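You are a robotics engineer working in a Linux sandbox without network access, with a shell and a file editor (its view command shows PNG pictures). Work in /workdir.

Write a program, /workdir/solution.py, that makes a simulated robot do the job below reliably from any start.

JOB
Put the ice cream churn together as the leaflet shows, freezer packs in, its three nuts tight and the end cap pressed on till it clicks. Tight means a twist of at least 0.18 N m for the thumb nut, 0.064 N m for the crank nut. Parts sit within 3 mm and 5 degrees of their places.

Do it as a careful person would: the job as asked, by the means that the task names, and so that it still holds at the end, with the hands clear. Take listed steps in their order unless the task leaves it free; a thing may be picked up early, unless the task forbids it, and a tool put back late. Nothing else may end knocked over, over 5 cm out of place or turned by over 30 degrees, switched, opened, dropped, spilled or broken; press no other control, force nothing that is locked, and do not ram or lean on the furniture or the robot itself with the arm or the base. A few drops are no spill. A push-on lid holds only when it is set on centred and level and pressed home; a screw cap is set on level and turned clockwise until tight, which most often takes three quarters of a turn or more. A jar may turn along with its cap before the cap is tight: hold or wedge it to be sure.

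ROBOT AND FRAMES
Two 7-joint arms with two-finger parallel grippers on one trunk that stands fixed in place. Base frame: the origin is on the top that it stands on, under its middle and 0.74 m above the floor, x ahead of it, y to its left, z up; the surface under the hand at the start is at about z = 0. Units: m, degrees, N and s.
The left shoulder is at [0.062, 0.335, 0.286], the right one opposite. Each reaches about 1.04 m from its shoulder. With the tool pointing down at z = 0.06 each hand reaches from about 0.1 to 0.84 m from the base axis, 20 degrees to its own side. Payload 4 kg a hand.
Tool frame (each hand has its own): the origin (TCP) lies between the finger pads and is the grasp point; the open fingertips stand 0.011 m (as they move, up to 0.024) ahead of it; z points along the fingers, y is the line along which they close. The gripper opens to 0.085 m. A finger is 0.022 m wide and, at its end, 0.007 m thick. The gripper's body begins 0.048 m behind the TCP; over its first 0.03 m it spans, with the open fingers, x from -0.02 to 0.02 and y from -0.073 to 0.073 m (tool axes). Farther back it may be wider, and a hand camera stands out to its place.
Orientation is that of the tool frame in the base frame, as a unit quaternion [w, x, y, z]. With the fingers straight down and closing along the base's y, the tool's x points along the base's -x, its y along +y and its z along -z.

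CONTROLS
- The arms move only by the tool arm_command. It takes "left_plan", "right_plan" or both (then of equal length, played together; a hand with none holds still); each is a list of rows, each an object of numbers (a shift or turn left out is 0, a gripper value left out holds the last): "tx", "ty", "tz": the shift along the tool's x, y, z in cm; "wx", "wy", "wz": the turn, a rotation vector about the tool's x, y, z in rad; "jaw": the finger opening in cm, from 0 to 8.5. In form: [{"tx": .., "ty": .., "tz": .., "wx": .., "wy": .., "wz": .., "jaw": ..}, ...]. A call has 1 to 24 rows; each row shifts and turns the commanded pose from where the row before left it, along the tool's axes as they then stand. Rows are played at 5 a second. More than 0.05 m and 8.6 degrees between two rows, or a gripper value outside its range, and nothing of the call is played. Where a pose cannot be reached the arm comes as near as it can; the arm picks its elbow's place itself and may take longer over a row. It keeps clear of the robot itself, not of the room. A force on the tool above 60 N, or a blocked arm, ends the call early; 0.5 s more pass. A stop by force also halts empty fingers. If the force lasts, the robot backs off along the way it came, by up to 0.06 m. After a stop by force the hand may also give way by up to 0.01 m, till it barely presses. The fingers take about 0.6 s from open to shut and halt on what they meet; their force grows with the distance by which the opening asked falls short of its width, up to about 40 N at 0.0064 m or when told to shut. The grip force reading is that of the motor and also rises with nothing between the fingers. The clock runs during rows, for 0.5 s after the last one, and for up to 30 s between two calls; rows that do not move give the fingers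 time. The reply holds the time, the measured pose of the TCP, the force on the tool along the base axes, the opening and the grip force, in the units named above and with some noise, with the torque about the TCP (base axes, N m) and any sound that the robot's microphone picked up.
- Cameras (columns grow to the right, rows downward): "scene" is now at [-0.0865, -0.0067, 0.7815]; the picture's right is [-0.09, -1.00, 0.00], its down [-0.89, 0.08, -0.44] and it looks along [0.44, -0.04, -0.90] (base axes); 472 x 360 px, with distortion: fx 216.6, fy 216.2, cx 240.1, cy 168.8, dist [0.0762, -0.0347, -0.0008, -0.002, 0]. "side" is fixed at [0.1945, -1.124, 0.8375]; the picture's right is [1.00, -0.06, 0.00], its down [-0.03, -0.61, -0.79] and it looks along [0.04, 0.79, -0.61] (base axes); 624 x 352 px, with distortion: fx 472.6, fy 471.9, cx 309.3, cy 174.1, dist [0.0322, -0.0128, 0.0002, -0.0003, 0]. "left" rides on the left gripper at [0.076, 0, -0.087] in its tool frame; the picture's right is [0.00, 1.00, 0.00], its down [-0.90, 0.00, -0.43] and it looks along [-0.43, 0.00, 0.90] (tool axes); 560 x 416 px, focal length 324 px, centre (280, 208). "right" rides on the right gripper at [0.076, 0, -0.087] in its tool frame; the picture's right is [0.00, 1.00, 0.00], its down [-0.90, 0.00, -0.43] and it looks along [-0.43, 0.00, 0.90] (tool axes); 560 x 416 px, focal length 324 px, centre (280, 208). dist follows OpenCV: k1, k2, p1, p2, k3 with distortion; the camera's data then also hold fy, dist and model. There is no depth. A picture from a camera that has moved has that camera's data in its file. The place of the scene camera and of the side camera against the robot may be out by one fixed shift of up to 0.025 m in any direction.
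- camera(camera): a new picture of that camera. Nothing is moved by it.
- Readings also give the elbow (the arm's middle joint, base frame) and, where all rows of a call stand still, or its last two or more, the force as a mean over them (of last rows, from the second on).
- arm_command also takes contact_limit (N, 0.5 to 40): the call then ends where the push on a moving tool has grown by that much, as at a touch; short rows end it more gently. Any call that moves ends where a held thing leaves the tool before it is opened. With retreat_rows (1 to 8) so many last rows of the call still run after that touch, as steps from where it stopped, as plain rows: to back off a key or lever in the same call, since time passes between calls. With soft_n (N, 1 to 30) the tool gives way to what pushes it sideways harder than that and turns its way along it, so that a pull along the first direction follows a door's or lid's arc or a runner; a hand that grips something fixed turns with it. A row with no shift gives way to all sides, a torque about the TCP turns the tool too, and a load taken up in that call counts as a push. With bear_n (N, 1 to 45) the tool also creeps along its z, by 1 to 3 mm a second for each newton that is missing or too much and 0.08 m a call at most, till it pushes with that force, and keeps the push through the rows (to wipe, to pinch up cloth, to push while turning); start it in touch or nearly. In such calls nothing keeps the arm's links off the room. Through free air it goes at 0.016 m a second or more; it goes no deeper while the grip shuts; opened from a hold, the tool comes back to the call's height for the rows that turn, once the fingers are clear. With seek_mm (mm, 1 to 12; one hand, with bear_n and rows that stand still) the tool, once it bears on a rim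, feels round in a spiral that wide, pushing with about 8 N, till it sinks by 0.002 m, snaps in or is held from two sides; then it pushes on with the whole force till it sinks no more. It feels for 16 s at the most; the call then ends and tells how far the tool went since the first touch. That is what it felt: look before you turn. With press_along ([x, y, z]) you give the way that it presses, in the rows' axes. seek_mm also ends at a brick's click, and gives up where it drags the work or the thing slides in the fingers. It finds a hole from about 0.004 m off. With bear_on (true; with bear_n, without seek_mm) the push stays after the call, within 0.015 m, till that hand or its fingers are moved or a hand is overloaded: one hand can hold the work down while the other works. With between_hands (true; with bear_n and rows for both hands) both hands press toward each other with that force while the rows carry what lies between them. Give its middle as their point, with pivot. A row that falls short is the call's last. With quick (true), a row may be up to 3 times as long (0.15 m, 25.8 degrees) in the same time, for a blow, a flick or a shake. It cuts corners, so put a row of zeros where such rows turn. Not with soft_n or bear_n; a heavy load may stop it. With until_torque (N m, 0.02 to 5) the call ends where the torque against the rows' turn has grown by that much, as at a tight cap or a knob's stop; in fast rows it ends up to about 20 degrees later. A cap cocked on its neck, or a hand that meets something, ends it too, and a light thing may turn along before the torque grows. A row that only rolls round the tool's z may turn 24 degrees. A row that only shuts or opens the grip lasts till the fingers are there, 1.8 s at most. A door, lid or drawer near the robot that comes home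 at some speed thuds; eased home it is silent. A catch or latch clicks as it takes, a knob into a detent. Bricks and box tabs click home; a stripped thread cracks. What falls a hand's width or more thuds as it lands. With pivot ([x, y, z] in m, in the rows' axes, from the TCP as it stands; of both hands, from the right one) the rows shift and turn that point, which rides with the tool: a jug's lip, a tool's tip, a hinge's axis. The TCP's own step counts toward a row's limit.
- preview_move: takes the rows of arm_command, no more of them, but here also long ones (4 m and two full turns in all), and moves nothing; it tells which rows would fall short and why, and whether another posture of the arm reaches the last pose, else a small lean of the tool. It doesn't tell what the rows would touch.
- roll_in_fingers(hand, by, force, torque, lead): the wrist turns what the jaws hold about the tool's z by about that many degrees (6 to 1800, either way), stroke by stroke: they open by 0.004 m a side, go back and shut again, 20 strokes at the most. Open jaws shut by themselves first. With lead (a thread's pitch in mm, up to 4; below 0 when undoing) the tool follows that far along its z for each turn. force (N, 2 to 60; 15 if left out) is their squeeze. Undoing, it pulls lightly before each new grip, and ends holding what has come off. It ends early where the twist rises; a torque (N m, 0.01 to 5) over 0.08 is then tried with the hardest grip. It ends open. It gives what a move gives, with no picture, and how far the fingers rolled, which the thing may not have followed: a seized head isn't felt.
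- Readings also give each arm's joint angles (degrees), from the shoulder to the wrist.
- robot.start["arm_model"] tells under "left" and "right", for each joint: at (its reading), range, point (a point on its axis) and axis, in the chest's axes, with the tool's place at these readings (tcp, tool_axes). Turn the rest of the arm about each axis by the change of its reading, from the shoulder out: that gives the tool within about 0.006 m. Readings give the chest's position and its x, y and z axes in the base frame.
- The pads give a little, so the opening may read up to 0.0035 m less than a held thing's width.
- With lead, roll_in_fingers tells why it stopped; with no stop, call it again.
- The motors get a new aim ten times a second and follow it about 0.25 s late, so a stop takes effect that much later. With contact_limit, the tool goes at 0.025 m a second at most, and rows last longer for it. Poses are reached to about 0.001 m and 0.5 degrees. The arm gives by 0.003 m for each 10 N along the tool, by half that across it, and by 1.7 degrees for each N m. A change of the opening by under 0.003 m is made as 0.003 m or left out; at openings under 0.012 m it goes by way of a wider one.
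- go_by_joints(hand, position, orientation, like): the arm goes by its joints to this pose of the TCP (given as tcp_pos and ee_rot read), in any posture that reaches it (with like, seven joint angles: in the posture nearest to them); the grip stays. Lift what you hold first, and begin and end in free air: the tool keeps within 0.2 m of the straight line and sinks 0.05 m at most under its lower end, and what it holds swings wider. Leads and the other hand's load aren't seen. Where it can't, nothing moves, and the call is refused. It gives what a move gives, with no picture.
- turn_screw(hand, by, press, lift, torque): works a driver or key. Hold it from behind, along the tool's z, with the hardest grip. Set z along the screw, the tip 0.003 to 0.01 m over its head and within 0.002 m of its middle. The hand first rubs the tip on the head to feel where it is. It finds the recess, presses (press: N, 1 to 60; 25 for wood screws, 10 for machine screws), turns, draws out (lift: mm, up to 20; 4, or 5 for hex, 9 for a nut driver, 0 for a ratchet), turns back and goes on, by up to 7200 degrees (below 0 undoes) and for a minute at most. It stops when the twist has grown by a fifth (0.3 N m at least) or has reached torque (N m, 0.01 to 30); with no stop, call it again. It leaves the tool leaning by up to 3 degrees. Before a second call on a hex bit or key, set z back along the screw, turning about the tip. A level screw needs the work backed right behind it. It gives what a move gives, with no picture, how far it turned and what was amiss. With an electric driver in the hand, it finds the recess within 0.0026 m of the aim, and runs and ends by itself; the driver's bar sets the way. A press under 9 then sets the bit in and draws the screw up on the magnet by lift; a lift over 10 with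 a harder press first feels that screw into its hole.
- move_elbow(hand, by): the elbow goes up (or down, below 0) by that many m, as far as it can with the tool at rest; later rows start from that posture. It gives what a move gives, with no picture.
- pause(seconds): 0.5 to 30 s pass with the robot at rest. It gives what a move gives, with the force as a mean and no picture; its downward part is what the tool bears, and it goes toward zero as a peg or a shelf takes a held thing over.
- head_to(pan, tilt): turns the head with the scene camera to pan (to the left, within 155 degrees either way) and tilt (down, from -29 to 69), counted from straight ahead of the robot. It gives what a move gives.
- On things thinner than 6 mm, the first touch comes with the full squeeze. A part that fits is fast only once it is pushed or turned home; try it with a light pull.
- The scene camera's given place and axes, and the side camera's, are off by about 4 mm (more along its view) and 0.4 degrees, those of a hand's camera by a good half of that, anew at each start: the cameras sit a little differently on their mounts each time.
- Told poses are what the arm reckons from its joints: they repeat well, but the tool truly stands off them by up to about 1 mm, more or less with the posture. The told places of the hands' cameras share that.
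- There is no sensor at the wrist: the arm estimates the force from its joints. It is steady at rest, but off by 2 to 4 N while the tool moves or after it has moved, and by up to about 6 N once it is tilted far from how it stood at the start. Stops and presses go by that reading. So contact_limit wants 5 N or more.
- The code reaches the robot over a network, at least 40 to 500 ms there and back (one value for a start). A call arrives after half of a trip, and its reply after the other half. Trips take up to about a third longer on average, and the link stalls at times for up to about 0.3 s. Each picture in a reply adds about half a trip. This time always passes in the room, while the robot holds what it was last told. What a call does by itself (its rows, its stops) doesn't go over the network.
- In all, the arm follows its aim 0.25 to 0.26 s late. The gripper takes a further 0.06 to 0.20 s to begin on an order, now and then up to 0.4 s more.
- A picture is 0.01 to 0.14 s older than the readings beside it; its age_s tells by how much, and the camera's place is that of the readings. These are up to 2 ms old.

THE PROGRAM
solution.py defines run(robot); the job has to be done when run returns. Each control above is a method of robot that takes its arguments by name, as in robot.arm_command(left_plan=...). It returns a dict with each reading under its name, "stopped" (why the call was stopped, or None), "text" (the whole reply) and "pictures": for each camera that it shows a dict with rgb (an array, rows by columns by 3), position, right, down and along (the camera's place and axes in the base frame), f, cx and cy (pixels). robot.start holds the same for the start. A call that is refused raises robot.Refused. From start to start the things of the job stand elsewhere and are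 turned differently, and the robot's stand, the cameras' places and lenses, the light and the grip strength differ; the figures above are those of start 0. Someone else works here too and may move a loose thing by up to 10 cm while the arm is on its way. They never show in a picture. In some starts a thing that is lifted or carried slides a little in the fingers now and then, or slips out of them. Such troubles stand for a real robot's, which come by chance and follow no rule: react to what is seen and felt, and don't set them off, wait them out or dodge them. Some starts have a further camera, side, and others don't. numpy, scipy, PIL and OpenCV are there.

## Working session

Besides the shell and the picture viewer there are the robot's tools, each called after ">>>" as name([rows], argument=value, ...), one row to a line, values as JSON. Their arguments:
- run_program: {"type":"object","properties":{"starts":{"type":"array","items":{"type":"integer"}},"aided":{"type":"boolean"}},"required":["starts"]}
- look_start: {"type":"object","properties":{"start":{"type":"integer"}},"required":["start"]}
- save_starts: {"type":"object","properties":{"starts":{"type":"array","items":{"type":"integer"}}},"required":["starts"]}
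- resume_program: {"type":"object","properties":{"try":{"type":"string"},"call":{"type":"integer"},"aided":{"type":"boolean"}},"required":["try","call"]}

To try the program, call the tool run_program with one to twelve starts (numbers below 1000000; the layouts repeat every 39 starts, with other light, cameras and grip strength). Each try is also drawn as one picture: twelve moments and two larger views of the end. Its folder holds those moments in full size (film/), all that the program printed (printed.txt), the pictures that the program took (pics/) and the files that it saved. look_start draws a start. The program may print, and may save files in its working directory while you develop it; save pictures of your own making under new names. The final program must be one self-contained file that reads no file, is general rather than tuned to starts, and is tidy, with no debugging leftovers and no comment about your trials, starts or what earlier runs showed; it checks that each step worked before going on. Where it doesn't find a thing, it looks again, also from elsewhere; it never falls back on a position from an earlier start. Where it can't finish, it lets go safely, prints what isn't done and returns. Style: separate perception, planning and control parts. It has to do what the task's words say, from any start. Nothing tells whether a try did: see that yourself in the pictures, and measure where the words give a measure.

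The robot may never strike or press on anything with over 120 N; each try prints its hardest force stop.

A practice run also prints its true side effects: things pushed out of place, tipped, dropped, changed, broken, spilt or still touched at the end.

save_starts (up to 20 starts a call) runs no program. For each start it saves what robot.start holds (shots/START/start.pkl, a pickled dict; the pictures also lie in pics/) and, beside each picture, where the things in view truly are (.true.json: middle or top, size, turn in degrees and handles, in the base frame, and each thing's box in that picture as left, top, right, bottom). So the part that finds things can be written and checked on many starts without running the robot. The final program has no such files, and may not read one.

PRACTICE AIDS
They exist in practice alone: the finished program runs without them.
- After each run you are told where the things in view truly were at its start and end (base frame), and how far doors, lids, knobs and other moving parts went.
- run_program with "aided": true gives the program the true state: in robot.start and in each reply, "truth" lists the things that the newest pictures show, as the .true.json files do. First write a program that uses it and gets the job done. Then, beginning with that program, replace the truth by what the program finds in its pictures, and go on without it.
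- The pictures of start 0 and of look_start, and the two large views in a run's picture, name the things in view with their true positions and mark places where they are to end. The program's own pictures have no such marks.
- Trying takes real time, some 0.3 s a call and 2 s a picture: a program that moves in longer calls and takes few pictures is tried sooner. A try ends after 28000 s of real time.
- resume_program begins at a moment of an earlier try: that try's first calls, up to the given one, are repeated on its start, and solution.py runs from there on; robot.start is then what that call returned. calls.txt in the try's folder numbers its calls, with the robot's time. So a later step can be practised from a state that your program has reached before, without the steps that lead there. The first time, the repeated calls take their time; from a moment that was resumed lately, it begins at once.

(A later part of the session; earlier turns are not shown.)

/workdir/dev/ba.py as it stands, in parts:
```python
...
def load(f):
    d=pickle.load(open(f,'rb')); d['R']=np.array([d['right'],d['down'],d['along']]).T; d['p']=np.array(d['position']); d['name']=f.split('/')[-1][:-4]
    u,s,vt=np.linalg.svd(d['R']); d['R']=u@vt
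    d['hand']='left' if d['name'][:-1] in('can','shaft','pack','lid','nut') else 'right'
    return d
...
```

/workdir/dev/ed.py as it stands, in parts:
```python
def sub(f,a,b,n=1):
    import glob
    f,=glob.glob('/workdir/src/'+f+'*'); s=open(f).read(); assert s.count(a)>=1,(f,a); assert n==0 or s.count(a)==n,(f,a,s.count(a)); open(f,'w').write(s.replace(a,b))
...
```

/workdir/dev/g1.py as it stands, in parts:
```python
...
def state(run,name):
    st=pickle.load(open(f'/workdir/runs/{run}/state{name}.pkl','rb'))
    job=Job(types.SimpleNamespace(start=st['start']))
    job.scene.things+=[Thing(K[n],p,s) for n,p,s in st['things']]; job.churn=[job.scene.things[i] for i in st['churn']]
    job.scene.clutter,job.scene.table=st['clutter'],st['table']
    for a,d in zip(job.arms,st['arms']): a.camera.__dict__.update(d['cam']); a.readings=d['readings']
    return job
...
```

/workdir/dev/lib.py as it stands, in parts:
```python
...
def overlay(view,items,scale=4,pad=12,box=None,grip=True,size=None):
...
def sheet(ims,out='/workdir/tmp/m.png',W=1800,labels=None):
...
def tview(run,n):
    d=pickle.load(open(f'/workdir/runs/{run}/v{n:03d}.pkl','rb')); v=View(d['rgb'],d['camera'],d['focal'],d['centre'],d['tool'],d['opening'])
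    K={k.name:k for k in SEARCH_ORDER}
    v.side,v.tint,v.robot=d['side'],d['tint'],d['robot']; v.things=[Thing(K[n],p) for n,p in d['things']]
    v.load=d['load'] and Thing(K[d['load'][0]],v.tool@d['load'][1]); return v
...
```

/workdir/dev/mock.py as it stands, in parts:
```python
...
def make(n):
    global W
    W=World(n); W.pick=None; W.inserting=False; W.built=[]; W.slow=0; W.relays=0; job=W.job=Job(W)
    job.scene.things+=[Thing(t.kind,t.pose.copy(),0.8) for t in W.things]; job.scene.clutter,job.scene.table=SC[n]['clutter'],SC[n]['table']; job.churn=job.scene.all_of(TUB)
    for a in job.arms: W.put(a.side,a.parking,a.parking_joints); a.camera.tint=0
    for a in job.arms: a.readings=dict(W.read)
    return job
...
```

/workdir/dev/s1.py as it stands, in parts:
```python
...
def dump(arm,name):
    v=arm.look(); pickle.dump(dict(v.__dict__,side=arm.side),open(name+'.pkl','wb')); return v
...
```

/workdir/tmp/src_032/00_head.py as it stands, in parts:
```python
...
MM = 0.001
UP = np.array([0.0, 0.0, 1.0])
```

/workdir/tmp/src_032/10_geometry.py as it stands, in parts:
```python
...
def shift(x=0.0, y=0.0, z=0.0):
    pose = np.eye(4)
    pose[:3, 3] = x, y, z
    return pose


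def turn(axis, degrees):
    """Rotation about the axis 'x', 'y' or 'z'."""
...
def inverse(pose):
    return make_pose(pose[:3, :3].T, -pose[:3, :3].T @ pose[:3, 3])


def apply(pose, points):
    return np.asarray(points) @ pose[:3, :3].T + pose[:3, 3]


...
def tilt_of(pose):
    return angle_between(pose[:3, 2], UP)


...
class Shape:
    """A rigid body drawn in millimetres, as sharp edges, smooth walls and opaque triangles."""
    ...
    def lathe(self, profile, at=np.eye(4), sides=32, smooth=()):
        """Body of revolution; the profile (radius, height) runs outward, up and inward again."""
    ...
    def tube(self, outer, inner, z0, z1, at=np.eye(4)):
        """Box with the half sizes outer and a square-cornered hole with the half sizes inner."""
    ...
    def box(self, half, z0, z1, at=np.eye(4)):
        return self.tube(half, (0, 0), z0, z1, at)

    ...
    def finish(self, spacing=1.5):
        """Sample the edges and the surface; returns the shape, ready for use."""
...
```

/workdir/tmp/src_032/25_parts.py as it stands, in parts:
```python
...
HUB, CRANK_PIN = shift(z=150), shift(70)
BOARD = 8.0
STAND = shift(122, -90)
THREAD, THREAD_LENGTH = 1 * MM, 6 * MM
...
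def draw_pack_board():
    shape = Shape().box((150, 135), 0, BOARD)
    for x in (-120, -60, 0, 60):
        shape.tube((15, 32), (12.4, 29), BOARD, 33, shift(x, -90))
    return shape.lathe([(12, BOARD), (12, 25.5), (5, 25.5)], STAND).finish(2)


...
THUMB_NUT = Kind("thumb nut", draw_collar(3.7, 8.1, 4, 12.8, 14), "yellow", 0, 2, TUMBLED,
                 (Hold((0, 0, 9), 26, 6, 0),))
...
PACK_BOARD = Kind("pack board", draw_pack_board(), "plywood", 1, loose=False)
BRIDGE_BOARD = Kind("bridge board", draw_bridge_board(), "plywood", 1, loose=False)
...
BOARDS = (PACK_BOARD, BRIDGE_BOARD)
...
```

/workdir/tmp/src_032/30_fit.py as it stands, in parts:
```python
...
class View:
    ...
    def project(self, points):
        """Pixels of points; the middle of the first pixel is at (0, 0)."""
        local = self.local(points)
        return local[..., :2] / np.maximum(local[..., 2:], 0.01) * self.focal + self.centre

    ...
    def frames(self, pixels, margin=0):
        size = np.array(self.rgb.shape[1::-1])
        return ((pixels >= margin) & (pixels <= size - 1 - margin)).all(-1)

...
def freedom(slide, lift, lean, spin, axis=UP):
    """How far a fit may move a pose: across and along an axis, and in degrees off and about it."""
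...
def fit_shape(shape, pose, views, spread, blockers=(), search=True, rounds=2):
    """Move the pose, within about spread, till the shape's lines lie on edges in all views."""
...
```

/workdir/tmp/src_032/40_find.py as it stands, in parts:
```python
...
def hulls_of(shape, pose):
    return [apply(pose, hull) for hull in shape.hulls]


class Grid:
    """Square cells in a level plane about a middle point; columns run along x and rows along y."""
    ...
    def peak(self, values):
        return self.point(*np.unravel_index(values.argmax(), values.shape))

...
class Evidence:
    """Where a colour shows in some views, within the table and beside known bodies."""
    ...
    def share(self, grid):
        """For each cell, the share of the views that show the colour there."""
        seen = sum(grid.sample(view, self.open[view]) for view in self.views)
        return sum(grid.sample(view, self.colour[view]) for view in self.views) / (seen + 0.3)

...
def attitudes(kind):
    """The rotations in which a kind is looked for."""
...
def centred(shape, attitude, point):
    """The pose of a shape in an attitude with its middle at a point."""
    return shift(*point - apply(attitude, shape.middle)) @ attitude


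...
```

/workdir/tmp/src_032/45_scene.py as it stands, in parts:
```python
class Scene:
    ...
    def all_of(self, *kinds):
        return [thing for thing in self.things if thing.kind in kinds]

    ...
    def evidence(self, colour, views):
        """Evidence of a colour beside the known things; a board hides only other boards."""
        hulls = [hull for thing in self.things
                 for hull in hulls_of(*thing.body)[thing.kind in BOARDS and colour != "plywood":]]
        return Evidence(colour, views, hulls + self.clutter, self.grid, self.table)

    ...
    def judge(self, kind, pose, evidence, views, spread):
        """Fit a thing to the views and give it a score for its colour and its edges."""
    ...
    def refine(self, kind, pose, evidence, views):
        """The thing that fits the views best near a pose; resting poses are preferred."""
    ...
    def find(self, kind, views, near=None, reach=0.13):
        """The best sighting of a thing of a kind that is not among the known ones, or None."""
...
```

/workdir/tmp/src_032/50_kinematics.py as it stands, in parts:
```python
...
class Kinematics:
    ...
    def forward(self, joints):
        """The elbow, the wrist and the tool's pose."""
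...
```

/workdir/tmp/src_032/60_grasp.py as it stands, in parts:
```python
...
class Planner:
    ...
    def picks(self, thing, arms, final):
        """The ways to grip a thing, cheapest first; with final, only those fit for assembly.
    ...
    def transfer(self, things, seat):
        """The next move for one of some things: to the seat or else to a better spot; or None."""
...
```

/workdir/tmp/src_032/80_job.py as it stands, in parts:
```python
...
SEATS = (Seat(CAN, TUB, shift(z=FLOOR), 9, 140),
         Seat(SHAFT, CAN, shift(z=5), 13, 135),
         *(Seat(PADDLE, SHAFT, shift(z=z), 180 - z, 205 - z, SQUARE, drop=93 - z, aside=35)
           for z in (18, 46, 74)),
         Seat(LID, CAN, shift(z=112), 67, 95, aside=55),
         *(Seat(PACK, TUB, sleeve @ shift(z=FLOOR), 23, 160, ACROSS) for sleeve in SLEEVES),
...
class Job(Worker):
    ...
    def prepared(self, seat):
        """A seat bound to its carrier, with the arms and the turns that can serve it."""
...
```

```bash
cd /workdir; cat dev/trace.py; sed -n '178,242p' src/60_grasp.py; sed -n '38,66p' src/80_job.py
```

```text
# ---- development tracing
import pickle, os, time, traceback, resource, re
np.set_printoptions(precision=2, suppress=True, linewidth=200)
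LOG = open('log.txt', 'w'); CALLS = [0]; NV = [0]; T0 = time.time(); SIM = [0]; START = [None]; EVENTS = []
def fmt(a):
    if isinstance(a, (float, np.floating)): return f'{a:.3g}'
    if isinstance(a, np.ndarray): return '[' + ' '.join(f'{x:.1f}' for x in a.ravel()) + ']'
    if isinstance(a, (tuple, list)): return '(' + ' '.join(map(fmt, a)) + ')'
    return str(a)
def note(*a): print(*map(fmt, a), file=LOG, flush=True)
def delta(a, b):
    """b against a: mm in the base frame and degrees"""
    return fmt((b[:3, 3] - a[:3, 3]) / MM) + fmt(np.degrees(Rotation.from_matrix(b[:3, :3] @ a[:3, :3].T).as_rotvec()))
class Traced:
    def __init__(s, r): s._r = r; s.start = r.start; s.Refused = r.Refused
    def __getattr__(s, n):
        f = getattr(s._r, n)
        def g(**k):
            CALLS[0] += 1
            try: r = f(**k)
            except s.Refused as e: note('  REFUSED', n, e); raise
            SIM[0] = r.get('time', SIM[0])
            extra = [l for l in r.get('text', '').split('\n') if l and not l.startswith(('stops so far', 'hardest press', 'left_', 'right_', 'time', 'chest', 'head', 'left joints', 'right joints'))]
            side = k.get('hand') or ('left' if 'left_plan' in k else 'right')
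            if n == 'preview_move': note('  preview', '|'.join(extra)[:200])
            elif n != 'camera' and (r.get('stopped') or extra) and not (n[0] == 'r' and len(extra) == 2 and k['by'] == 540):
                txt = '|'.join(extra); st = r.get('stopped')
                if st and st in txt: st = ''
                note('  #', CALLS[0], n[:4], side[0], {a: b for a, b in k.items() if 'plan' not in a and a not in ('position', 'orientation', 'like', 'press_along', 'hand')}, 'F', np.array(r[side + '_wrist_force']), st or '', txt[:500])
            return r
        return g
def wrapm(cls, name):
    def deco(f):
        old = getattr(cls, name); setattr(cls, name, lambda self, *a, **k: f(old, self, *a, **k))
    return deco
@wrapm(Worker, 'look')
def _(old, self, arm):
    v = old(self, arm); NV[0] += 1
    pickle.dump(dict(v.__dict__, side=arm.side, things=[(t.kind.name, t.pose) for t in self.scene.things], call=CALLS[0],
                     load=arm.load and (arm.load.thing.kind.name, arm.load.in_hand, arm.load.hold.point)), open(f'v{NV[0]:03d}.pkl', 'wb'))
    return v
@wrapm(Scene, 'stock')
def _(old, self, views):
    old(self, views); note('stock', *[f'{t.kind.name}:{t.score:.2f}' + (f'/{tilt_of(t.pose):.0f}deg' if tilt_of(t.pose) > 2 else '') for t in self.things])
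@wrapm(Scene, 'update')
def _(old, self, thing, views, *a):
    before = thing.pose; r = old(self, thing, views, *a); note('  update', f'v{NV[0]}', thing.kind.name, r, delta(before, thing.pose), 'tilt', tilt_of(thing.pose), 'score', thing.score); return r
@wrapm(Planner, 'transfer')
def _(old, self, things, seat):
    t0 = time.process_time(); t = old(self, things, seat)
    note('  plan', *([t.pick.arm.side, t.thing.middle / MM, 'pitch', t.pick.pitch, 'hold', t.pick.hold and t.thing.kind.holds.index(t.pick.hold), 'cost', t.cost, 'final' if t.goals.final else f'to {fmt(t.goal[:3, 3] / MM)} tilt {tilt_of(t.goal):.0f}'] if t else ['NONE']), f'{time.process_time() - t0:.1f}s'); return t
@wrapm(Worker, 'grip')
def _(old, self, thing, pick):
    old(self, thing, pick); note('  grip', CALLS[0], 'w', pick.arm.opening / MM, delta(pick.tool, pick.arm.pose))
@wrapm(Worker, 'check_load')
def _(old, self, arm, view):
    before = arm.load.in_hand; f = old(self, arm, view); m = shift(*np.array(arm.load.hold.point) * MM)
    note('  inhand', f'v{NV[0]}', delta(before @ m, arm.load.in_hand @ m), 'sup', f.support, f.count); return f
@wrapm(Job, 'refit')
def _(old, self, arm, view, thing, spread, pose=None):
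    f = old(self, arm, view, thing, spread, pose)
    if pose is None: note('    refit', f'v{NV[0]}', thing.kind.name, delta(thing.pose, f.pose), 'sup', f.support, f.count)
    return f
@wrapm(Job, 'measure')
def _(old, self, arm, seat, thing, lift):
    f = old(self, arm, seat, thing, lift); note('  measure', f'v{NV[0]}', thing.kind.name, delta(seat.place(thing.pose), f.pose), 'sup', f.support, f.count); return f
@wrapm(Job, 'lower')
def _(old, self, arm, seat):
    r = old(self, arm, seat); note('  lower', bool(r), 'short', self.shortfall(arm, seat) / MM, delta(seat.nearest(arm.part), arm.part)); return r
@wrapm(Arm, 'roll')
def _(old, self, *a):
    before = self.pose; r = old(self, *a); note('  roll', r, 'fingers rolled' in self.readings, delta(before, self.pose), 'z', self.pose[2, 3] / MM, 't', SIM[0]); return r
@wrapm(Arm, 'swing_to')
def _(old, self, joints):
    try: old(self, joints)
    except Trouble: note('  swing', self.side, self.joints, joints); raise
@wrapm(Arm, 'press')
def _(old, self, force, *a, **k):
    before = self.pose; r = old(self, force, *a, **k); note("  press", force, self.heard_click, delta(before, self.pose), np.array(self.readings[self.side + "_wrist_force"])); return r
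@wrapm(Worker, 'close_on')
def _(old, self, pick):
    try: old(self, pick)
    finally: note('  close', pick.arm.side, 'w', pick.arm.opening / MM)
@wrapm(Worker, 'search')
def _(old, self, kind, *a, **k):
    old(self, kind, *a, **k); t = self.scene.things[-1]; note('  found', f'v{NV[0]}', t.kind.name, t.middle / MM, 'tilt', tilt_of(t.pose), t.score); return t
_init = Exception.__init__
def _trouble(self, *a):
    _init(self, *a); note('  TROUBLE', CALLS[0], f'v{NV[0]}', *a); EVENTS.append(str(a[0]))
Trouble.__init__ = Failure.__init__ = _trouble
@wrapm(Job, 'prepared')
def _(old, job, seat):
    note('== step', len(job.churn), seat.kind.name, 'call', CALLS[0], f't {SIM[0]:.0f} real {time.time() - T0:.0f} rss', resource.getrusage(0).ru_maxrss // 1024)
    st = dict(things=[(t.kind.name, t.pose, t.score) for t in job.scene.things], churn=[job.scene.things.index(t) for t in job.churn], clutter=job.scene.clutter, table=job.scene.table,
              arms=[dict(kin=a.kinematics.__dict__, cam=a.camera.__dict__, readings={k: v for k, v in a.readings.items() if k not in ('pictures',)}) for a in job.arms], call=CALLS[0], start=START[0])
    name = f'state{len(job.churn):02d}'
    while os.path.exists(name + '.pkl'): name += 'r'
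    pickle.dump(st, open(name + '.pkl', 'wb'))
    return old(job, seat)
_job_init = Job.__init__
def _make(job, robot):
    if not (robot.start.get('time', 0) > 0 or 'arm_model' not in robot.start):
        START[0] = dict(robot.start, pictures={k: v for k, v in robot.start['pictures'].items() if k in ('left', 'right')}); return _job_init(job, robot)
    st = pickle.load(open(open('/workdir/tmp/resume.txt').read().strip(), 'rb')); K = {k.name: k for k in SEARCH_ORDER}
    robot.start = START[0] = st['start']; _job_init(job, robot)
    job.scene.things += [Thing(K[n], p, s) for n, p, s in st['things']]; job.churn = [job.scene.things[i] for i in st['churn']]
    job.scene.clutter, job.scene.table = st['clutter'], st['table']
    for a, d in zip(job.arms, st['arms']): a.camera.__dict__.update(d['cam']); a.readings = d['readings']
    CALLS[0] = st['call']
Job.__init__ = _make
_run = run
def run(robot):
    try: _run(Traced(robot))
    except Exception as e:
        note(traceback.format_exc()); print('CRASH', repr(e))
    note('== end', CALLS[0], f't {SIM[0]:.0f} real {time.time() - T0:.0f} rss', resource.getrusage(0).ru_maxrss // 1024); print(len(EVENTS), 'troubles')
@wrapm(Job, 'assemble')
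def _(old, self):
    try: old(self)
    except (Trouble, Failure): raise
    except Exception: note(traceback.format_exc()); raise
        space = self.space(arm, posture=self.other(arm).joints)
        router = Router(space, arm.kinematics, arm.opening, arm.burden)
        return router.route(arm.joints, target, least, most)

    def headroom(self, arm, height):
        """How far an arm can go straight up toward a height over where it is."""
        router = Router(self.space(arm), arm.kinematics, arm.opening, None)
        column = router.rises(arm.joints)
        return min(column[-1][0] - column[0][0], height)

    def reach_cost(self, arm, space, poses):
        """The cost of an arm's postures along straight moves through poses, or None."""
        postures = [arm.kinematics.solve(pose) for pose in poses]
        if any(joints is None for joints in postures) or np.ptp(postures, axis=0).max() > 60:
            return None
        room = min(space.arm_room(arm.kinematics, joints) for joints in postures)
        if room < 0.008:
            return None
        travel = abs(postures[0] - arm.joints) @ [2, 1, 0, 1, 1, 1, 0.5] / 500
        failures = sum(who is arm and gap(tool, poses[0]) < 0.015
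                       and np.trace(tool[:3, :3].T @ poses[0][:3, :3]) > 2.92
                       for who, tool in self.failures)
        strain = max(map(arm.kinematics.strain, postures))
        return 2 * strain + crowding(room / 3) + travel + 7 * failures if failures < 3 else None

    def picks(self, thing, arms, final):
        """The ways to grip a thing, cheapest first; with final, only those fit for assembly.

        Either end of the crank grip may serve as its top.
        """
        part, picks = squared(thing), []
        own, ends = apply(part, thing.kind.shape.fine), [part]
        if thing.kind is GRIP:
            ends.append(centred(thing.kind.shape, part @ turn("y", 180), thing.middle))
        for arm, part in itertools.product(arms, ends):
            space = self.space(arm, apply(part, np.array(thing.kind.holds[0].point) * MM), [thing])
            for hold in thing.kind.holds:
                lever = part[:2, :3] @ (np.array(hold.point) * MM - thing.kind.shape.centre)
                sag = (thing.kind is PACK) * np.linalg.norm(lever) / 0.008
                is_round = not (thing.kind.turns or any(hold.point[:2]))
                for azimuth, pitch in itertools.product(hold.azimuths, PITCHES):
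                    spin = (azimuth - 90) * is_round
                    spun = part @ turn("z", spin)
                    tool = spun @ grasp_pose(hold, azimuth - spin, pitch)
                    pick = Pick(arm, hold, pitch, spun, tool)
                    if (pick.final or not final) and self._make_room(pick, space, own):
                        pick.cost += sag
                        picks.append(pick)
        return sorted(picks, key=lambda pick: pick.cost)

    def _make_room(self, pick, space, own):
        """Raise a pick clear of the floor and choose its opening; False if it cannot be made."""
        hold, slope = pick.hold, 180 - tilt_of(pick.tool)
        if slope > 62 or abs(pick.tool[2, 1]) > 0.45:
            return False
        cost = self.reach_cost(pick.arm, space, [pick.tool, pick.standoff, raised(pick.tool, 0.06)])
        if cost is None:
            return False
        shut, wide = (hand_solid(round(hold.width + extra)) for extra in (0, 14))
        lift = max(1.2 * MM - min(space.floor_room(hand, pick.tool) for hand in (shut, wide)), 0)
        pick.tool = raised(pick.tool, lift)
        if (pick.bite < [2 * MM, 0.5 * MM]).any():
            return False
        way = [pick.tool @ shift(z=-back) for back in (0, 0.02, 0.045, STANDOFF)]
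        options = []
    def loose(self, kind):
        return [thing for thing in self.scene.all_of(kind) if thing not in self.churn]

    def prepared(self, seat):
        """A seat bound to its carrier, with the arms and the turns that can serve it."""
        seat = replace(seat, parent=self.built(seat.carrier))
        if seat.kind is SHAFT:
            costs = self.planner.crank_costs(seat.pose @ metres(HUB), seat.yaws)
            seat.yaws = tuple(min(costs, key=costs.get) + yaw for yaw in SQUARE)
        if seat.kind is CRANK:
            costs = self.planner.crank_costs(seat.pose, seat.yaws)
            seat.yaws = tuple(yaw for yaw in costs if costs[yaw] <= min(costs.values()) + 3)
        if seat.kind is CRANK_NUT:
            holds = [self.planner.steadying(arm, seat.parent.pose) for arm in self.arms]
            best = cheapest(holds)
            seat.arms = tuple(arm for arm, hold in zip(self.arms, holds)
                              if hold and hold.cost < best.cost + 4)
        seat.arms = self.planner.finishers(seat)
        if not seat.arms:
            raise Trouble(f"the place of the {seat.kind.name} is out of reach")
        return seat

    def move_with(self, thing, pose):
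        """Give a part of the churn a new pose; all that rides on it moves along."""
        motion = pose @ np.linalg.inv(thing.pose)
        riders = [part for part, seat in zip(self.churn[1:], SEATS)
                  if thing.kind is TUB or seat.carrier is thing.kind is CRANK]
        for part in [thing, *riders]:
            part.pose = motion @ part.pose
```

```bash
cd /workdir/dev; export OMP_NUM_THREADS=1 OPENBLAS_NUM_THREADS=1; cat > t_sl.py <<'E'
from g1 import *
import re
job=state('032_start209','01')
for r in sorted(glob.glob('/workdir/runs/0[123][0-9]_start*/log.txt')):
    L=open(r).read().split('\n')
    for i,l in enumerate(L):
        if 'slipped' in l and L[i+1].startswith('  swing'):
            side=L[i+1].split()[1]; a,b=[np.array(x.split(),float) for x in re.findall(r'\[(.*?)\]',L[i+1])]
            k=job.arms[side=='right'].kinematics
            plan=[x for x in L[:i] if x.startswith('  plan')][-1]
            res=next((x for x in L[i+2:] if 'found' in x or 'nowhere' in x),'')
            A,B=k.forward(a)[2],k.forward(b)[2]
            print(r.split('/')[3],plan[6:90],'\n    at',(A[:3,3]*1000).round(),round(180-tilt_of(A)),'to',(B[:3,3]*1000).round(),res[:80])
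E
python t_sl.py; cd ..; for r in runs/0[123]*; do awk -v r=$r '/nowhere/{n=1} n&&/found/{print r, $0; n=0}' $r/log.txt 2>/dev/null; done
```

```text
014_start11  right [529.1 -318.8 54.8] pitch 0 hold 0 cost 1.48 final 1.0s 
    at [ 522. -122.  212.] 0 to [370. 107. 294.]   found v50 freezer pack [530.7 -143.8 54.8] tilt 0.000558 0.659
017_start23  left [369.7 321.0 15.0] pitch 0 hold 0 cost 0.547 final 0.2s 
    at [373. 291. 106.] 0 to [205. -21. 234.]   found v53 thumb nut [374.5 295.5 15.0] tilt 1.82e-05 0.884
017_start23  right [295.9 299.3 15.0] pitch 0 hold 0 cost 0.357 final 0.2s 
    at [293. 263. 108.] 0 to [210. -19. 235.]   found v65 thumb nut [293.1 277.3 15.0] tilt 2.7e-06 0.896
017_start34  right [317.3 -397.5 40.0] pitch -10 hold 0 cost 2.35 final 0.1s 
    at [ 328. -319.  181.] 9 to [253. -63. 255.]   found v72 crank [348.3 -280.1 16.7] tilt 93.2 0.742
018_start39  left [462.2 149.7 101.0] pitch 0 hold 0 cost 0.267 final 0.4s 
    at [391.  61. 325.] 0 to [266. -36. 319.]   found v20 shaft [468.4 134.7 98.0] tilt 0.000164 0.509
018_start55  right [549.7 -60.3 7.0] pitch 0 hold 0 cost 1.64 final 2.0s 
    at [446.  77. 216.] 0 to [167. 232. 234.]   found v59 thumb nut [452.8 77.2 15.0] tilt 4.48e-05 0.893
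018_start58  left [300.2 656.0 15.0] pitch 0 hold 0 cost 0.379 final 0.2s 
    at [363. 594. 102.] 0 to [412. 263. 234.]   found v59 thumb nut [351.7 608.2 15.0] tilt 4.63e-05 0.836
019_start88  right [461.2 50.0 101.0] pitch 0 hold 0 cost 0.311 final 0.5s 
    at [ 273. -139.  320.] 1 to [ 269. -135.  320.]   found v50 shaft [466.2 36.0 101.0] tilt 0.00014 0.507
019_start89  left [176.8 -208.8 12.6] pitch 60 hold 0 cost 6.94 to [150.0 -140.0 0.0] tilt 0 1.5 
    at [ 159. -136.  310.] 60 to [ 159. -142.  311.]   TROUBLE 492 v115 the bushing is nowhere to be seen
026_start100  left [271.0 398.4 7.0] pitch -20 hold 0 cost 2.82 to [370.0 320.0 8.0] tilt 0 1.0s 
    at [368. 329.  78.] 20 to [370. 320.  78.]   found v59 thumb nut [360.3 333.7 15.0] tilt 1.97e-05 0.88
026_start100  left [360.0 333.3 15.0] pitch 0 hold 0 cost 0.67 final 0.2s 
    at [365. 233. 119.] 0 to [270.  66. 234.]   found v64 thumb nut [380.9 268.9 20.9] tilt 90.7 0.762
026_start109  left [550.0 421.1 54.8] pitch 0 hold 0 cost 1.6 final 0.9s 
    at [549. 311. 336.] 0 to [283. -85. 353.]   found v59 freezer pack [560.0 306.6 54.8] tilt 6.69e-05 0.696
027_start145  right [84.7 222.9 7.0] pitch 0 hold 0 cost 4.63 final 0.2s 
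    at [ 81. 145. 312.] 1 to [ 75.  -5. 420.]   found v54 thumb nut [81.6 145.7 7.0] tilt 0.000104 0.855
031_start157  left [239.7 488.5 15.0] pitch -10 hold 0 cost 2.35 to [330.0 480.0 8.0] tilt 0 1.1s 
    at [323. 488.  77.] 10 to [326. 480.  77.]   found v56 thumb nut [315.9 484.9 15.0] tilt 3.51e-05 0.865
031_start157  left [330.6 480.6 15.0] pitch 0 hold 0 cost 0.696 final 0.2s 
    at [405. 227. 162.] 0 to [272.  -2. 234.]   found v71 thumb nut [389.7 128.4 6.9] tilt 180 0.884
031_start157  left [392.6 130.8 7.0] pitch -30 hold 0 cost 4.7 to [390.0 440.0 8.0] tilt 0 12.6s 
    at [427. 314. 171.] 29 to [390. 441. 167.]   TROUBLE 477 v111 the thumb nut is nowhere to be seen
031_start177  left [409.9 341.0 15.0] pitch 0 hold 0 cost 0.343 final 0.2s 
    at [338. 107. 207.] 0 to [297.  69. 235.]   found v52 thumb nut [395.2 77.3 7.0] tilt 6.24e-05 0.917
032_start201  right [502.8 -530.7 9.0] pitch 0 hold 0 cost 0.56 final 0.6s 
    at [ 489. -350.  182.] 0 to [ 278. -126.  258.]   found v78 bushing [496.0 -364.5 9.0] tilt 1.79e-05 0.883
032_start203  right [299.4 -382.5 40.0] pitch -20 hold 0 cost 2.71 final 0.1s 
    at [ 298. -344.  243.] 20 to [321. -27. 256.]   found v77 crank [321.2 -347.5 40.0] tilt 0.000102 0.81
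032_start209  left [350.7 420.5 15.0] pitch 0 hold 0 cost 0.657 final 0.2s 
    at [419. 250. 142.] 0 to [302. -45. 234.]   found v73 thumb nut [512.6 286.3 6.9] tilt 180 0.88
032_start209  right [438.3 400.3 21.0] pitch -38 hold 0 cost 7.45 to [430.0 400.0 8.0] tilt 0 0.9 
    at [429. 380.  77.] 40 to [433. 387.  77.]   found v88 thumb nut [450.3 411.1 20.7] tilt 89.7 0.812
032_start209  left [450.8 421.3 15.0] pitch 0 hold 0 cost 0.392 final 0.2s 
    at [397. 253. 167.] 0 to [294. 160. 235.]   TROUBLE 548 v124 the thumb nut is nowhere to be seen
runs/019_start88   found v224 shaft [467.3 36.9 98.0] tilt 2.82e-05 0.435
```

```bash
cd /workdir/dev; export OMP_NUM_THREADS=1 OPENBLAS_NUM_THREADS=1; cat > t209.py <<'E'
from g1 import *
run='032_start209'
job=state(run,'13rr'); sc=job.scene
print([t.kind.name for t in sc.things if t not in job.churn])
views=[tview(run,n) for n in range(93,97)]
hulls=[h for t in sc.things if t.kind not in BOARDS for h in hulls_of(*t.body)]
ev=Evidence('yellow',views,hulls+sc.clutter,sc.grid,sc.table)
sheet([np.dstack([(ev.colour[v]*255).astype(np.uint8)]*3)//4*3+v.rgb//4 for v in views],W=1200)
for h in (0,0.015,0.03,0.045):
    g=Grid(sc.MIDDLE+h*UP,sc.HALF,0.003); s=cv2.GaussianBlur(ev.share(g)**2,(0,0),2); print(h,s.max(),g.peak(s))
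    if h==0.03: spot=g.peak(s)
t0=time.time()
spread=freedom(3*MM,4*MM,8,8)
opts=sorted((sc.judge(THUMB_NUT,centred(THUMB_NUT.shape,a,spot),ev,views[:3],spread) for a in attitudes(THUMB_NUT)+[turn('z',y)@turn('x',135) for y in range(0,360,20)]),key=lambda t:-t.score)
print(time.time()-t0)
for o in opts[:6]:
    r=sc.refine(THUMB_NUT,o.pose,ev,views); print(o.middle*1000,tilt_of(o.pose),o.score,'->',r.middle*1000,tilt_of(r.pose),r.score)
best=max((sc.refine(THUMB_NUT,o.pose,ev,views) for o in opts[:4]),key=lambda t:t.score)
pickle.dump(best.pose,open('../tmp/wedged.pkl','wb'))
b=sc.all_of(PACK_BOARD)[0]; L=inverse(b.pose)@best.pose; print(apply(L,THUMB_NUT.shape.middle)*1000,L[:3,2], apply(L,np.array([0,0,.009]))*1000)
sc.things.append(best)
ps=job.planner.picks(best,job.arms,False); print(len(ps),[(p.arm.side,p.pitch,round(p.cost,1)) for p in ps[:8]])
seat=job.prepared(SEATS[12]); t=job.planner.transfer([best],seat); print(t and (t.pick.hold,t.pick.pitch,t.cost))
E
python t209.py
```

```text
['leaflet', 'pack board', 'bridge board', 'crank nut', 'crank', 'bushing', 'crank grip', 'end cap']
0 0.71562004 [0.395 0.261 0.   ]
0.015 0.775869 [0.395 0.261 0.015]
0.03 0.7490734 [0.395 0.261 0.03 ]
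0.045 0.6193173 [0.395 0.258 0.045]
1.1561908721923828
[393.8235 259.3141  22.5935] 44.343442172884586 0.7703008590979191 -> [393.4337 259.2662  21.2401] 48.09888294579673 0.781250804249432
[393.201  259.537   23.3933] 49.263097231720934 0.7684772743063829 -> [394.3767 259.2378  15.0079] 6.137082703930023e-05 0.7809982828526141
[393.2503 259.6987  22.5792] 49.194308310799734 0.7658799979045365 -> [393.4028 259.2899  21.2753] 48.51696532554089 0.7799867427169999
[396.2029 259.3146  23.5884] 130.52173821503575 0.7574844998438554 -> [396.2782 259.3247  22.9675] 130.43344331800176 0.7667000055288767
[396.2233 259.3545  23.7088] 130.70678813219666 0.756988505965153 -> [396.2354 259.2918  22.9354] 130.25618508404975 0.7626867567130478
[393.4917 259.0487  23.5085] 48.45520850358559 0.7446133247269968 -> [394.4918 259.2078  15.0087] 6.132329880213093e-05 0.7799960178078704
[ 53.9038 -81.304   21.2404] [0.7437 0.0302 0.6678] [ 55.3912 -81.2436  22.5761]
0 []
None
```

View /workdir/tmp/m.png

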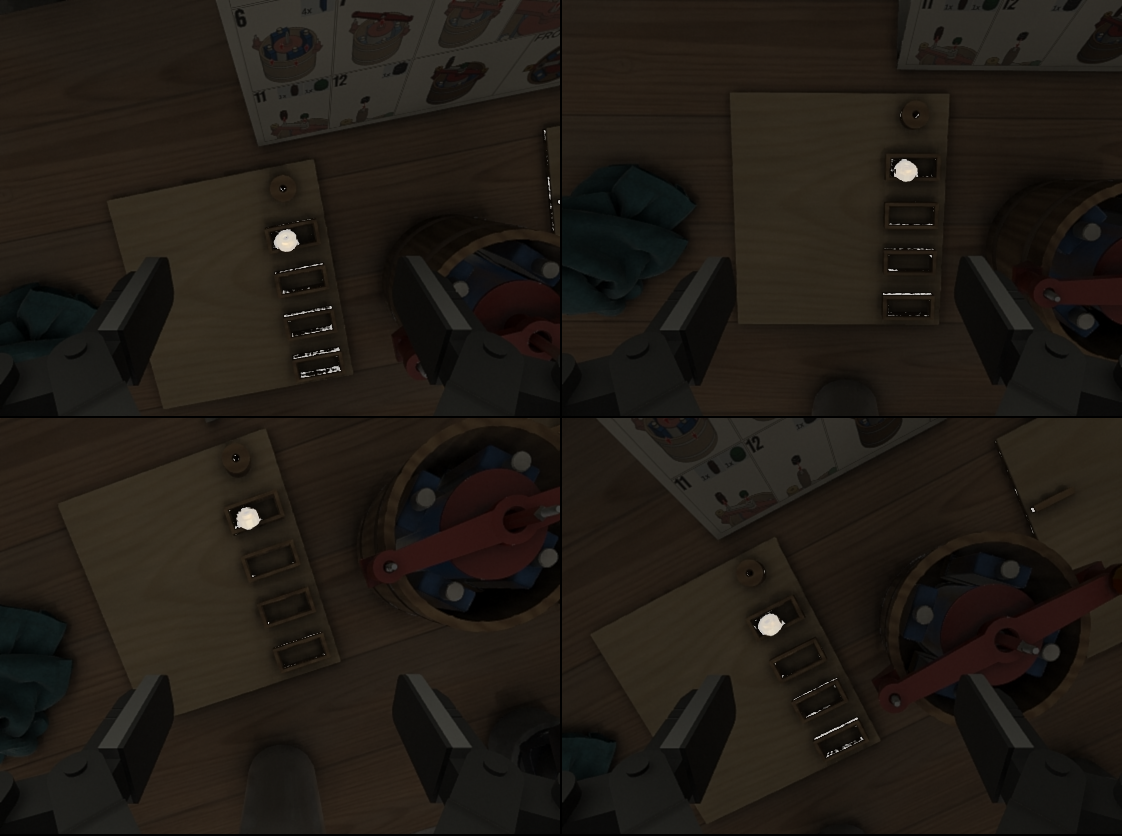

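```bash
cd /workdir/dev; export OMP_NUM_THREADS=1 OPENBLAS_NUM_THREADS=1; cat > t209b.py <<'E'
from g1 import *
run='032_start209'
job=state(run,'13rr'); sc=job.scene
b=sc.all_of(PACK_BOARD)[0]
views=[tview(run,n) for n in (93,94,95,96,97,101,102,107,114,116)]
for h in (18,20,22,24,26,28,30,33,36):
    sh=Shape().tube((15, 32), (12.4, 29), BOARD, h, shift(60, -90)).tube((15, 32), (12.4, 29), BOARD, h, shift(0, -90)).finish(1)
    f=fit_shape(sh,b.pose,views,freedom(3*MM,0.01*MM,0.01,1)); print(h,f.support,f.count,(inverse(b.pose)@f.pose)[:3,3]*1000)
pose=pickle.load(open('../tmp/wedged.pkl','rb'))
ims=[]
for v in views:
    u=v.project(pose[:3,3][None])[0]; box=np.r_[np.maximum(u-45,0),np.minimum(u+45,[560,416])].astype(int)
    ims.append(overlay(v,[(THUMB_NUT.shape,pose),b.body],box=box,size=340))
sheet(ims,W=1720)
E
python t209b.py
```

```text
18 0.6113708115297366 2870 [-0.4288 -0.1309  0.    ]
20 0.6367658990660396 2885 [-0.2106 -0.3002  0.    ]
22 0.6551405734685323 2895 [-0.254  -0.0767 -0.    ]
24 0.6416760002891762 2894 [-0.4413  0.0829 -0.0001]
26 0.611556632881686 2916 [-0.6659 -0.2342 -0.0001]
28 0.5906988935972868 2925 [-0.7385 -0.1544 -0.    ]
30 0.57557272890467 2940 [-0.6848 -0.0134 -0.0001]
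33 0.5259206465561053 2963 [-0.52    0.3992 -0.    ]
36 0.5126514539959316 2983 [-0.4819  0.25   -0.    ]
```

View /workdir/tmp/m.png

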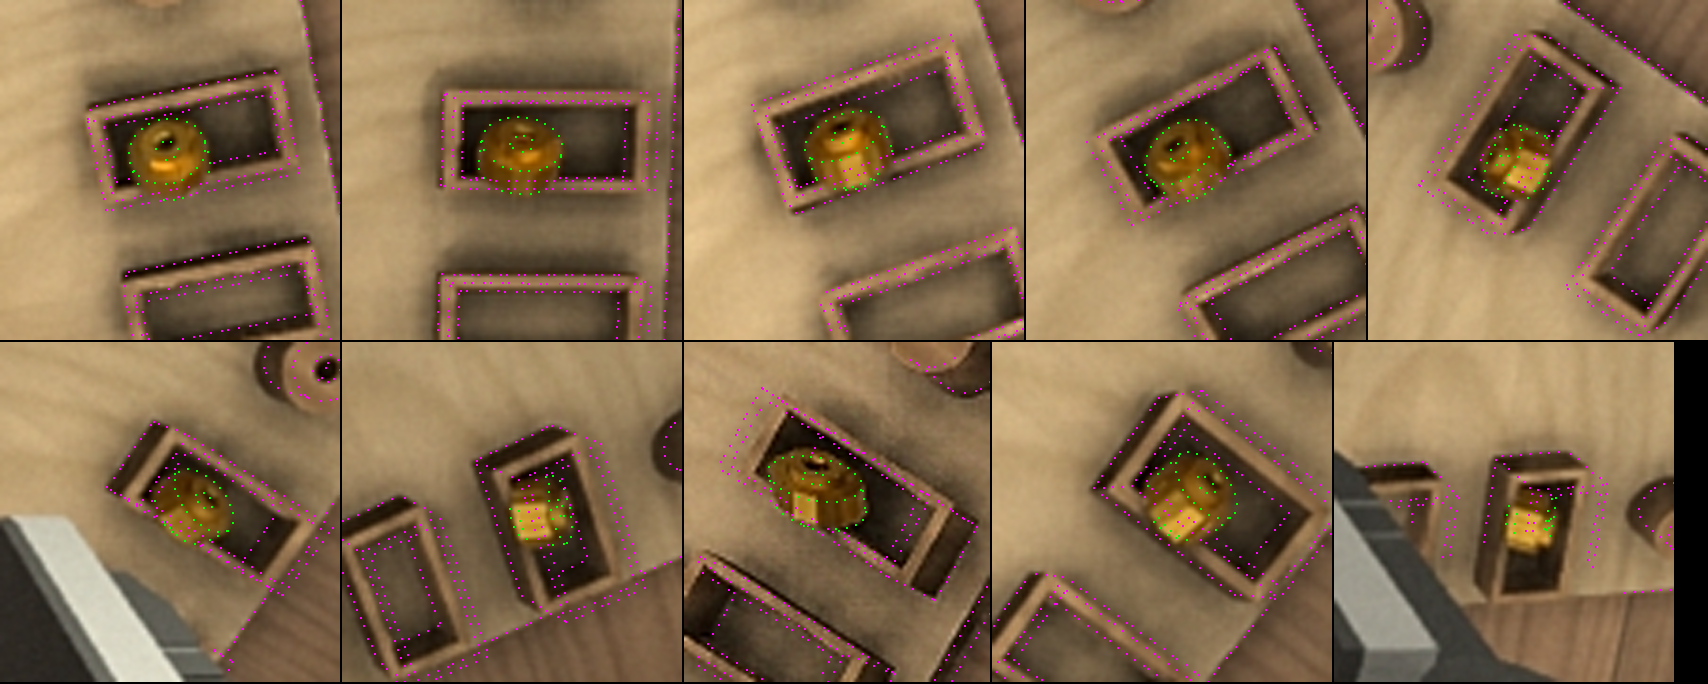

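```bash
cd /workdir/dev; export OMP_NUM_THREADS=1 OPENBLAS_NUM_THREADS=1; cat > t209c.py <<'E'
from g1 import *
def best(make,vals,pose,views,blk):
    s=[fit_shape(make(v),pose,views,freedom(2*MM,0.01*MM,0.01,0.5),blk).support for v in vals]
    return f'{vals[int(np.argmax(s))]}({max(s):.2f})'
def racks(h,o=(15,32),i=(12.4,29)):
    s=Shape()
    for x in (-120,-60,0,60): s.tube(o,i,BOARD,h,shift(x,-90))
    return s.finish(2)
for run,st,ns in (('032_start209','13rr',range(93,125)),('031_start157','13rr',range(80,111)),('030_start124','17r',range(80,111)),('027_start127','11r',range(53,83))):
    job=state(run,st); sc=job.scene
    b=sc.all_of(PACK_BOARD)[0]; bb=sc.all_of(BRIDGE_BOARD)[0]
    allv=[tview(run,n) for n in ns]; blk=[job.churn[0].body]
    vis=lambda p:[v for v in allv if v.frames(v.project(p[None]),20)[0] and np.linalg.norm(v.eye-p)<0.6]
    V=vis(apply(b.pose,np.array([-.03,-.09,.02]))); VS=vis(apply(b.pose,np.array([.122,-.09,.02]))); VB=vis(apply(bb.pose,np.array([0,.11,.02])))
    print(run,len(V),'rack h',best(racks,[20,21,22,23,24,25,33],b.pose,V,blk),
      'ox',best(lambda x:racks(22.5,(x,32)),[14,14.5,15,15.5,16],b.pose,V,blk),'ix',best(lambda x:racks(22.5,i=(x,29)),[10.5,11,11.5,12,12.5],b.pose,V,blk),
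      'oy',best(lambda x:racks(22.5,(15,x)),[30.5,31,31.5,32,32.5],b.pose,V,blk),'iy',best(lambda x:racks(22.5,i=(11.5,x)),[27.5,28,28.5,29,29.5],b.pose,V,blk),
      'stand',[ (r,best(lambda h:Shape().lathe([(r,BOARD),(r,h),(5,h)],STAND).finish(1),[22,25,28,31,34,37],b.pose,VS,blk)) for r in (12,14,15,16,17)],
      'blocks',best(lambda h:Shape().box((4,24),BOARD,h,shift(55,110)).box((4,24),BOARD,h,shift(-55,110)).finish(1),[14,16,18,20,22],bb.pose,VB,blk),flush=True)
E
python t209c.py; cat mkscenes.py mk2.sh
```

```text
032_start209 16 rack h 23(0.68) ox 16(0.73) ix 12(0.69) oy 32.5(0.70) iy 28.5(0.68) stand [(12, '25(0.45)'), (14, '25(0.52)'), (15, '28(0.64)'), (16, '28(0.73)'), (17, '25(0.63)')] blocks 16(0.75)
031_start157 18 rack h 23(0.67) ox 16(0.71) ix 12(0.68) oy 32.5(0.68) iy 28.5(0.67) stand [(12, '22(0.43)'), (14, '28(0.52)'), (15, '25(0.63)'), (16, '28(0.70)'), (17, '25(0.61)')] blocks 16(0.75)
030_start124 18 rack h 21(0.60) ox 16(0.65) ix 12(0.60) oy 32.5(0.61) iy 28(0.60) stand [(12, '25(0.37)'), (14, '25(0.46)'), (15, '25(0.54)'), (16, '25(0.68)'), (17, '25(0.58)')] blocks 18(0.73)
027_start127 12 rack h 21(0.69) ox 16(0.74) ix 12(0.69) oy 32.5(0.70) iy 28.5(0.68) stand [(12, '25(0.45)'), (14, '25(0.53)'), (15, '25(0.63)'), (16, '25(0.74)'), (17, '25(0.60)')] blocks 16(0.52)
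from p1 import *
import os
out=pickle.load(open('/workdir/tmp/scenes.pkl','rb')) if os.path.exists('/workdir/tmp/scenes.pkl') else {}
for s in range(39):
    if s in out: continue
    fs=[f for f in glob.glob(f'/workdir/runs/0*_start{s}/state01.pkl') if int(f.split('/')[-2][:3])>=14]
    if fs:
        st=pickle.load(open(sorted(fs)[-1],'rb')); out[s]={k:st[k] for k in('start','things','clutter','table')}
    elif s in SURV:
        job=mk(s); d=pickle.load(open(f'/workdir/shots/{s}/start.pkl','rb'))
        out[s]=dict(start=dict(d,pictures={k:d['pictures'][k] for k in('left','right')}),things=[(t.kind.name,t.pose,0.8) for t in job.scene.things],clutter=job.scene.clutter,table=job.scene.table)
    else: print('missing',s); continue
    t=out[s]['table']; W=Scene().table.shape[1]
    if t.shape[1]<W:
        pad=np.zeros((t.shape[0],W-t.shape[1]),np.uint8); pad[:,:13]=t[:,-8:-7]; t=np.c_[t,pad]; t[:,-pad.shape[1]-7:-pad.shape[1]]=t[:,-pad.shape[1]-8:-pad.shape[1]-7]; out[s]['table']=t
    print(s,len(out[s]['things']),t.shape,end=' | ')
pickle.dump(out,open('/workdir/tmp/scenes.pkl','wb'))
#!/bin/bash
# mock on all layouts in two processes
cd /workdir/dev; export OMP_NUM_THREADS=1 OPENBLAS_NUM_THREADS=1
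python mock.py "$@" $(seq 0 2 38) > ../tmp/ma.txt 2>&1 &
python mock.py "$@" $(seq 1 2 35) > ../tmp/mb.txt 2>&1; wait
sort -n -s -k1,1 ../tmp/ma.txt ../tmp/mb.txt | cut -c1-260
```

```bash
cd /workdir/dev; export OMP_NUM_THREADS=1 OPENBLAS_NUM_THREADS=1; cat ed.py; cat > e1.py <<'E'
from ed import *
sub('25','''shape.tube((15, 32), (12.4, 29), BOARD, 33, shift(x, -90))
    return shape.lathe([(12, BOARD), (12, 25.5), (5, 25.5)], STAND).finish(2)''','''shape.tube((16, 32.5), (12, 28.5), BOARD, RACK, shift(x, -90))
    return shape.lathe([(16, BOARD), (16, 26), (5, 26)], STAND).finish(2)''')
sub('25','BOARD = 8.0\n','BOARD, RACK = 8.0, 22.0\n')
sub('45','''        """Evidence of a colour beside the known things; a board hides only other boards."""
        hulls = [hull for thing in self.things
                 for hull in hulls_of(*thing.body)[thing.kind in BOARDS and colour != "plywood":]]
''','''        """Evidence of a colour beside the known things.

        A board hides only other boards, and its racks do not hide a nut that is caught in one.
        """
        of_board = slice(0) if colour in ("yellow", "green") else slice(colour != "plywood", None)
        hulls = [hull for thing in self.things for hull in hulls_of(*thing.body)[
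            of_board if thing.kind in BOARDS else slice(None)]]
''')
E
python e1.py; cat > t209.py <<'E'
from g1 import *
run='032_start209'
job=state(run,'13rr'); sc=job.scene
views=[tview(run,n) for n in range(93,97)]
best=sc.find(THUMB_NUT,views,np.array([.397,.253,0]),0.25); print(best.middle*1000,tilt_of(best.pose),best.score)
sc.things.append(best)
print(sc.find(THUMB_NUT,views,np.array([.397,.253,0]),0.25))
ps=job.planner.picks(best,job.arms,False); print(len(ps),[(p.arm.side,p.pitch,round(p.cost,1)) for p in ps[:8]])
seat=job.prepared(SEATS[12]); t=job.planner.transfer([best],seat); print(t and (t.pick.hold,t.pick.pitch,t.cost))
E
python t209.py; cat ../src/10_geometry.py | sed -n '125,231p'
```

```text
def sub(f,a,b,n=1):
    import glob
    f,=glob.glob('/workdir/src/'+f+'*'); s=open(f).read(); assert s.count(a)>=1,(f,a); assert n==0 or s.count(a)==n,(f,a,s.count(a)); open(f,'w').write(s.replace(a,b))
def between(f,a,b,new):
    """replace from the start of a up to (not including) b"""
    import glob
    f,=glob.glob('/workdir/src/'+f+'*'); s=open(f).read(); assert s.count(a)==1,(f,a,s.count(a)); i=s.index(a); j=s.index(b,i+1) if b else len(s); open(f,'w').write(s[:i]+new+s[j:])
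[393.2387 259.5039  20.3564] 48.91924582468513 0.7848313496093166
None
0 []
None
            if sharp_sides and abs((a[0] - b[0]) @ at[:3, 2]) > 0.1 * MM:
                self.edges += zip(a, b)
        return rings

    def lathe(self, profile, at=np.eye(4), sides=32, smooth=()):
        """Body of revolution; the profile (radius, height) runs outward, up and inward again."""
        angles = np.linspace(0, 2 * np.pi, sides, endpoint=False)
        rings = [np.c_[r * np.cos(angles), r * np.sin(angles), np.full(sides, z)]
                 for r, z in profile]
        sharp = [r > 0 and i not in smooth for i, (r, _) in enumerate(profile)]
        rings = self._loft(rings, at, sharp, False)
        for (r0, z0), (r1, z1), a, b in zip(profile, profile[1:], rings, rings[1:]):
            if z1 > z0:
                self.walls.append((a.mean(0), b.mean(0), r0 * MM, r1 * MM))
                self.hulls.append(np.r_[a[::2], b[::2]])
        return self

    def tube(self, outer, inner, z0, z1, at=np.eye(4)):
        """Box with the half sizes outer and a square-cornered hole with the half sizes inner."""
        corners = np.array([(1, 1), (-1, 1), (-1, -1), (1, -1)])
        levels = [(inner, z0), (outer, z0), (outer, z1), (inner, z1), (inner, z0)]
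        rings = [np.c_[corners * half, np.full(4, z)] for half, z in levels]
        hollow = max(inner) > 0
        rings = self._loft(rings[:4 + hollow], at, [hollow, True, True, hollow, False], False)
        self.edges += zip(rings[1], rings[2])
        self.hulls.append(np.r_[rings[1], rings[2]])
        return self

    def box(self, half, z0, z1, at=np.eye(4)):
        return self.tube(half, (0, 0), z0, z1, at)

    def prism(self, outline, z0, z1, at=np.eye(4), smooth=False):
        """Extruded polygon that runs anticlockwise and is star-shaped about its middle."""
        outline = np.asarray(outline, float)
        middle = np.tile(outline.mean(0), (len(outline), 1))
        levels = [(middle, z0), (outline, z0), (outline, z1), (middle, z1)]
        rings = [np.c_[ring, np.full(len(ring), z)] for ring, z in levels]
        rings = self._loft(rings, at, [False, True, True, False], not smooth)
        self.hulls.append(np.r_[rings[1], rings[2]])
        return self

    def finish(self, spacing=1.5):
        """Sample the edges and the surface; returns the shape, ready for use."""
        self.spacing = spacing * MM
        self.triangles = np.array(self.triangles).reshape(-1, 3, 3)
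        sides = self.triangles[:, 1:] - self.triangles[:, :1]
        area = np.linalg.norm(np.cross(sides[:, 0], sides[:, 1]), axis=1) / 2
        self.triangles, area = self.triangles[area > 1e-10], area[area > 1e-10]
        self.edge_points, self.edge_tangents = sample_segments(self.edges, self.spacing)
        self.corners = np.unique(self.triangles.reshape(-1, 3).round(6), axis=0)
        random = np.random.default_rng(0)
        count = int(area.sum() / (2 * self.spacing) ** 2)
        chosen = self.triangles[random.choice(len(area), count, p=area / area.sum())]
        inner = np.einsum("nk,nkj->nj", random.dirichlet((1, 1, 1), count), chosen)
        self.surface = np.r_[inner, self.edge_points[::2]]
        self.fine, self.coarse = thinned(self.surface, 2.5 * MM), thinned(self.surface, 10 * MM)
        self.centre = inner.mean(0) if count else np.zeros(3)
        self.low, self.high = self.corners.min(0), self.corners.max(0)
        self.middle = (self.low + self.high) / 2
        self.radius = np.linalg.norm(self.corners - self.middle, axis=1).max()
        return self

    def contours(self, eye):
        """Points and tangents of all lines that may show from the eye, hidden or not."""
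        outlines = []
        for a, b, r0, r1 in self.walls:
            length = np.linalg.norm(b - a)
            axis = (b - a) / length
            height = (eye - a) @ axis
            out = eye - a - height * axis
            cos = (r0 + height * (r1 - r0) / length) / max(np.linalg.norm(out), 1e-9)
            if abs(cos) < 1:
                out = unit(out)
                side = np.sqrt(1 - cos * cos) * np.cross(axis, out)
                outlines += [(a + r0 * v, b + r1 * v) for v in (cos * out + side, cos * out - side)]
        points, tangents = sample_segments(outlines, self.spacing)
        return np.r_[self.edge_points, points], np.r_[self.edge_tangents, tangents]


class Group:
    """Bodies, given as (shape, pose), that are looked for as one in the frame of the first."""

    def __init__(self, bodies):
        first, origin = bodies[0]
        self.middle, self.radius, self.spacing = first.middle, first.radius, first.spacing
        self.members = [(shape, inverse(origin) @ pose) for shape, pose in bodies]
        self.triangles = np.concatenate([apply(pose, shape.triangles)
                                         for shape, pose in self.members])

    def contours(self, eye):
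        lines = [(pose, *shape.contours(apply(inverse(pose), eye))) for shape, pose in self.members]
        return (np.concatenate([apply(pose, points) for pose, points, _ in lines]),
                np.concatenate([tangents @ pose[:3, :3].T for pose, _, tangents in lines]))


def sample_segments(segments, spacing):
    """Evenly spaced points along a list of segments, with their directions."""
    if not len(segments):
        return np.zeros((0, 3)), np.zeros((0, 3))
    segments = np.array(segments)
    spans = segments[:, 1] - segments[:, 0]
    lengths = np.maximum(np.linalg.norm(spans, axis=1), 1e-9)
    ends = np.cumsum(lengths)
    stations = np.arange(spacing / 2, ends[-1], spacing)
    index = np.searchsorted(ends, stations)
    back = (ends[index] - stations) / lengths[index]
    return segments[index, 1] - back[:, None] * spans[index], unit(spans[index])
```

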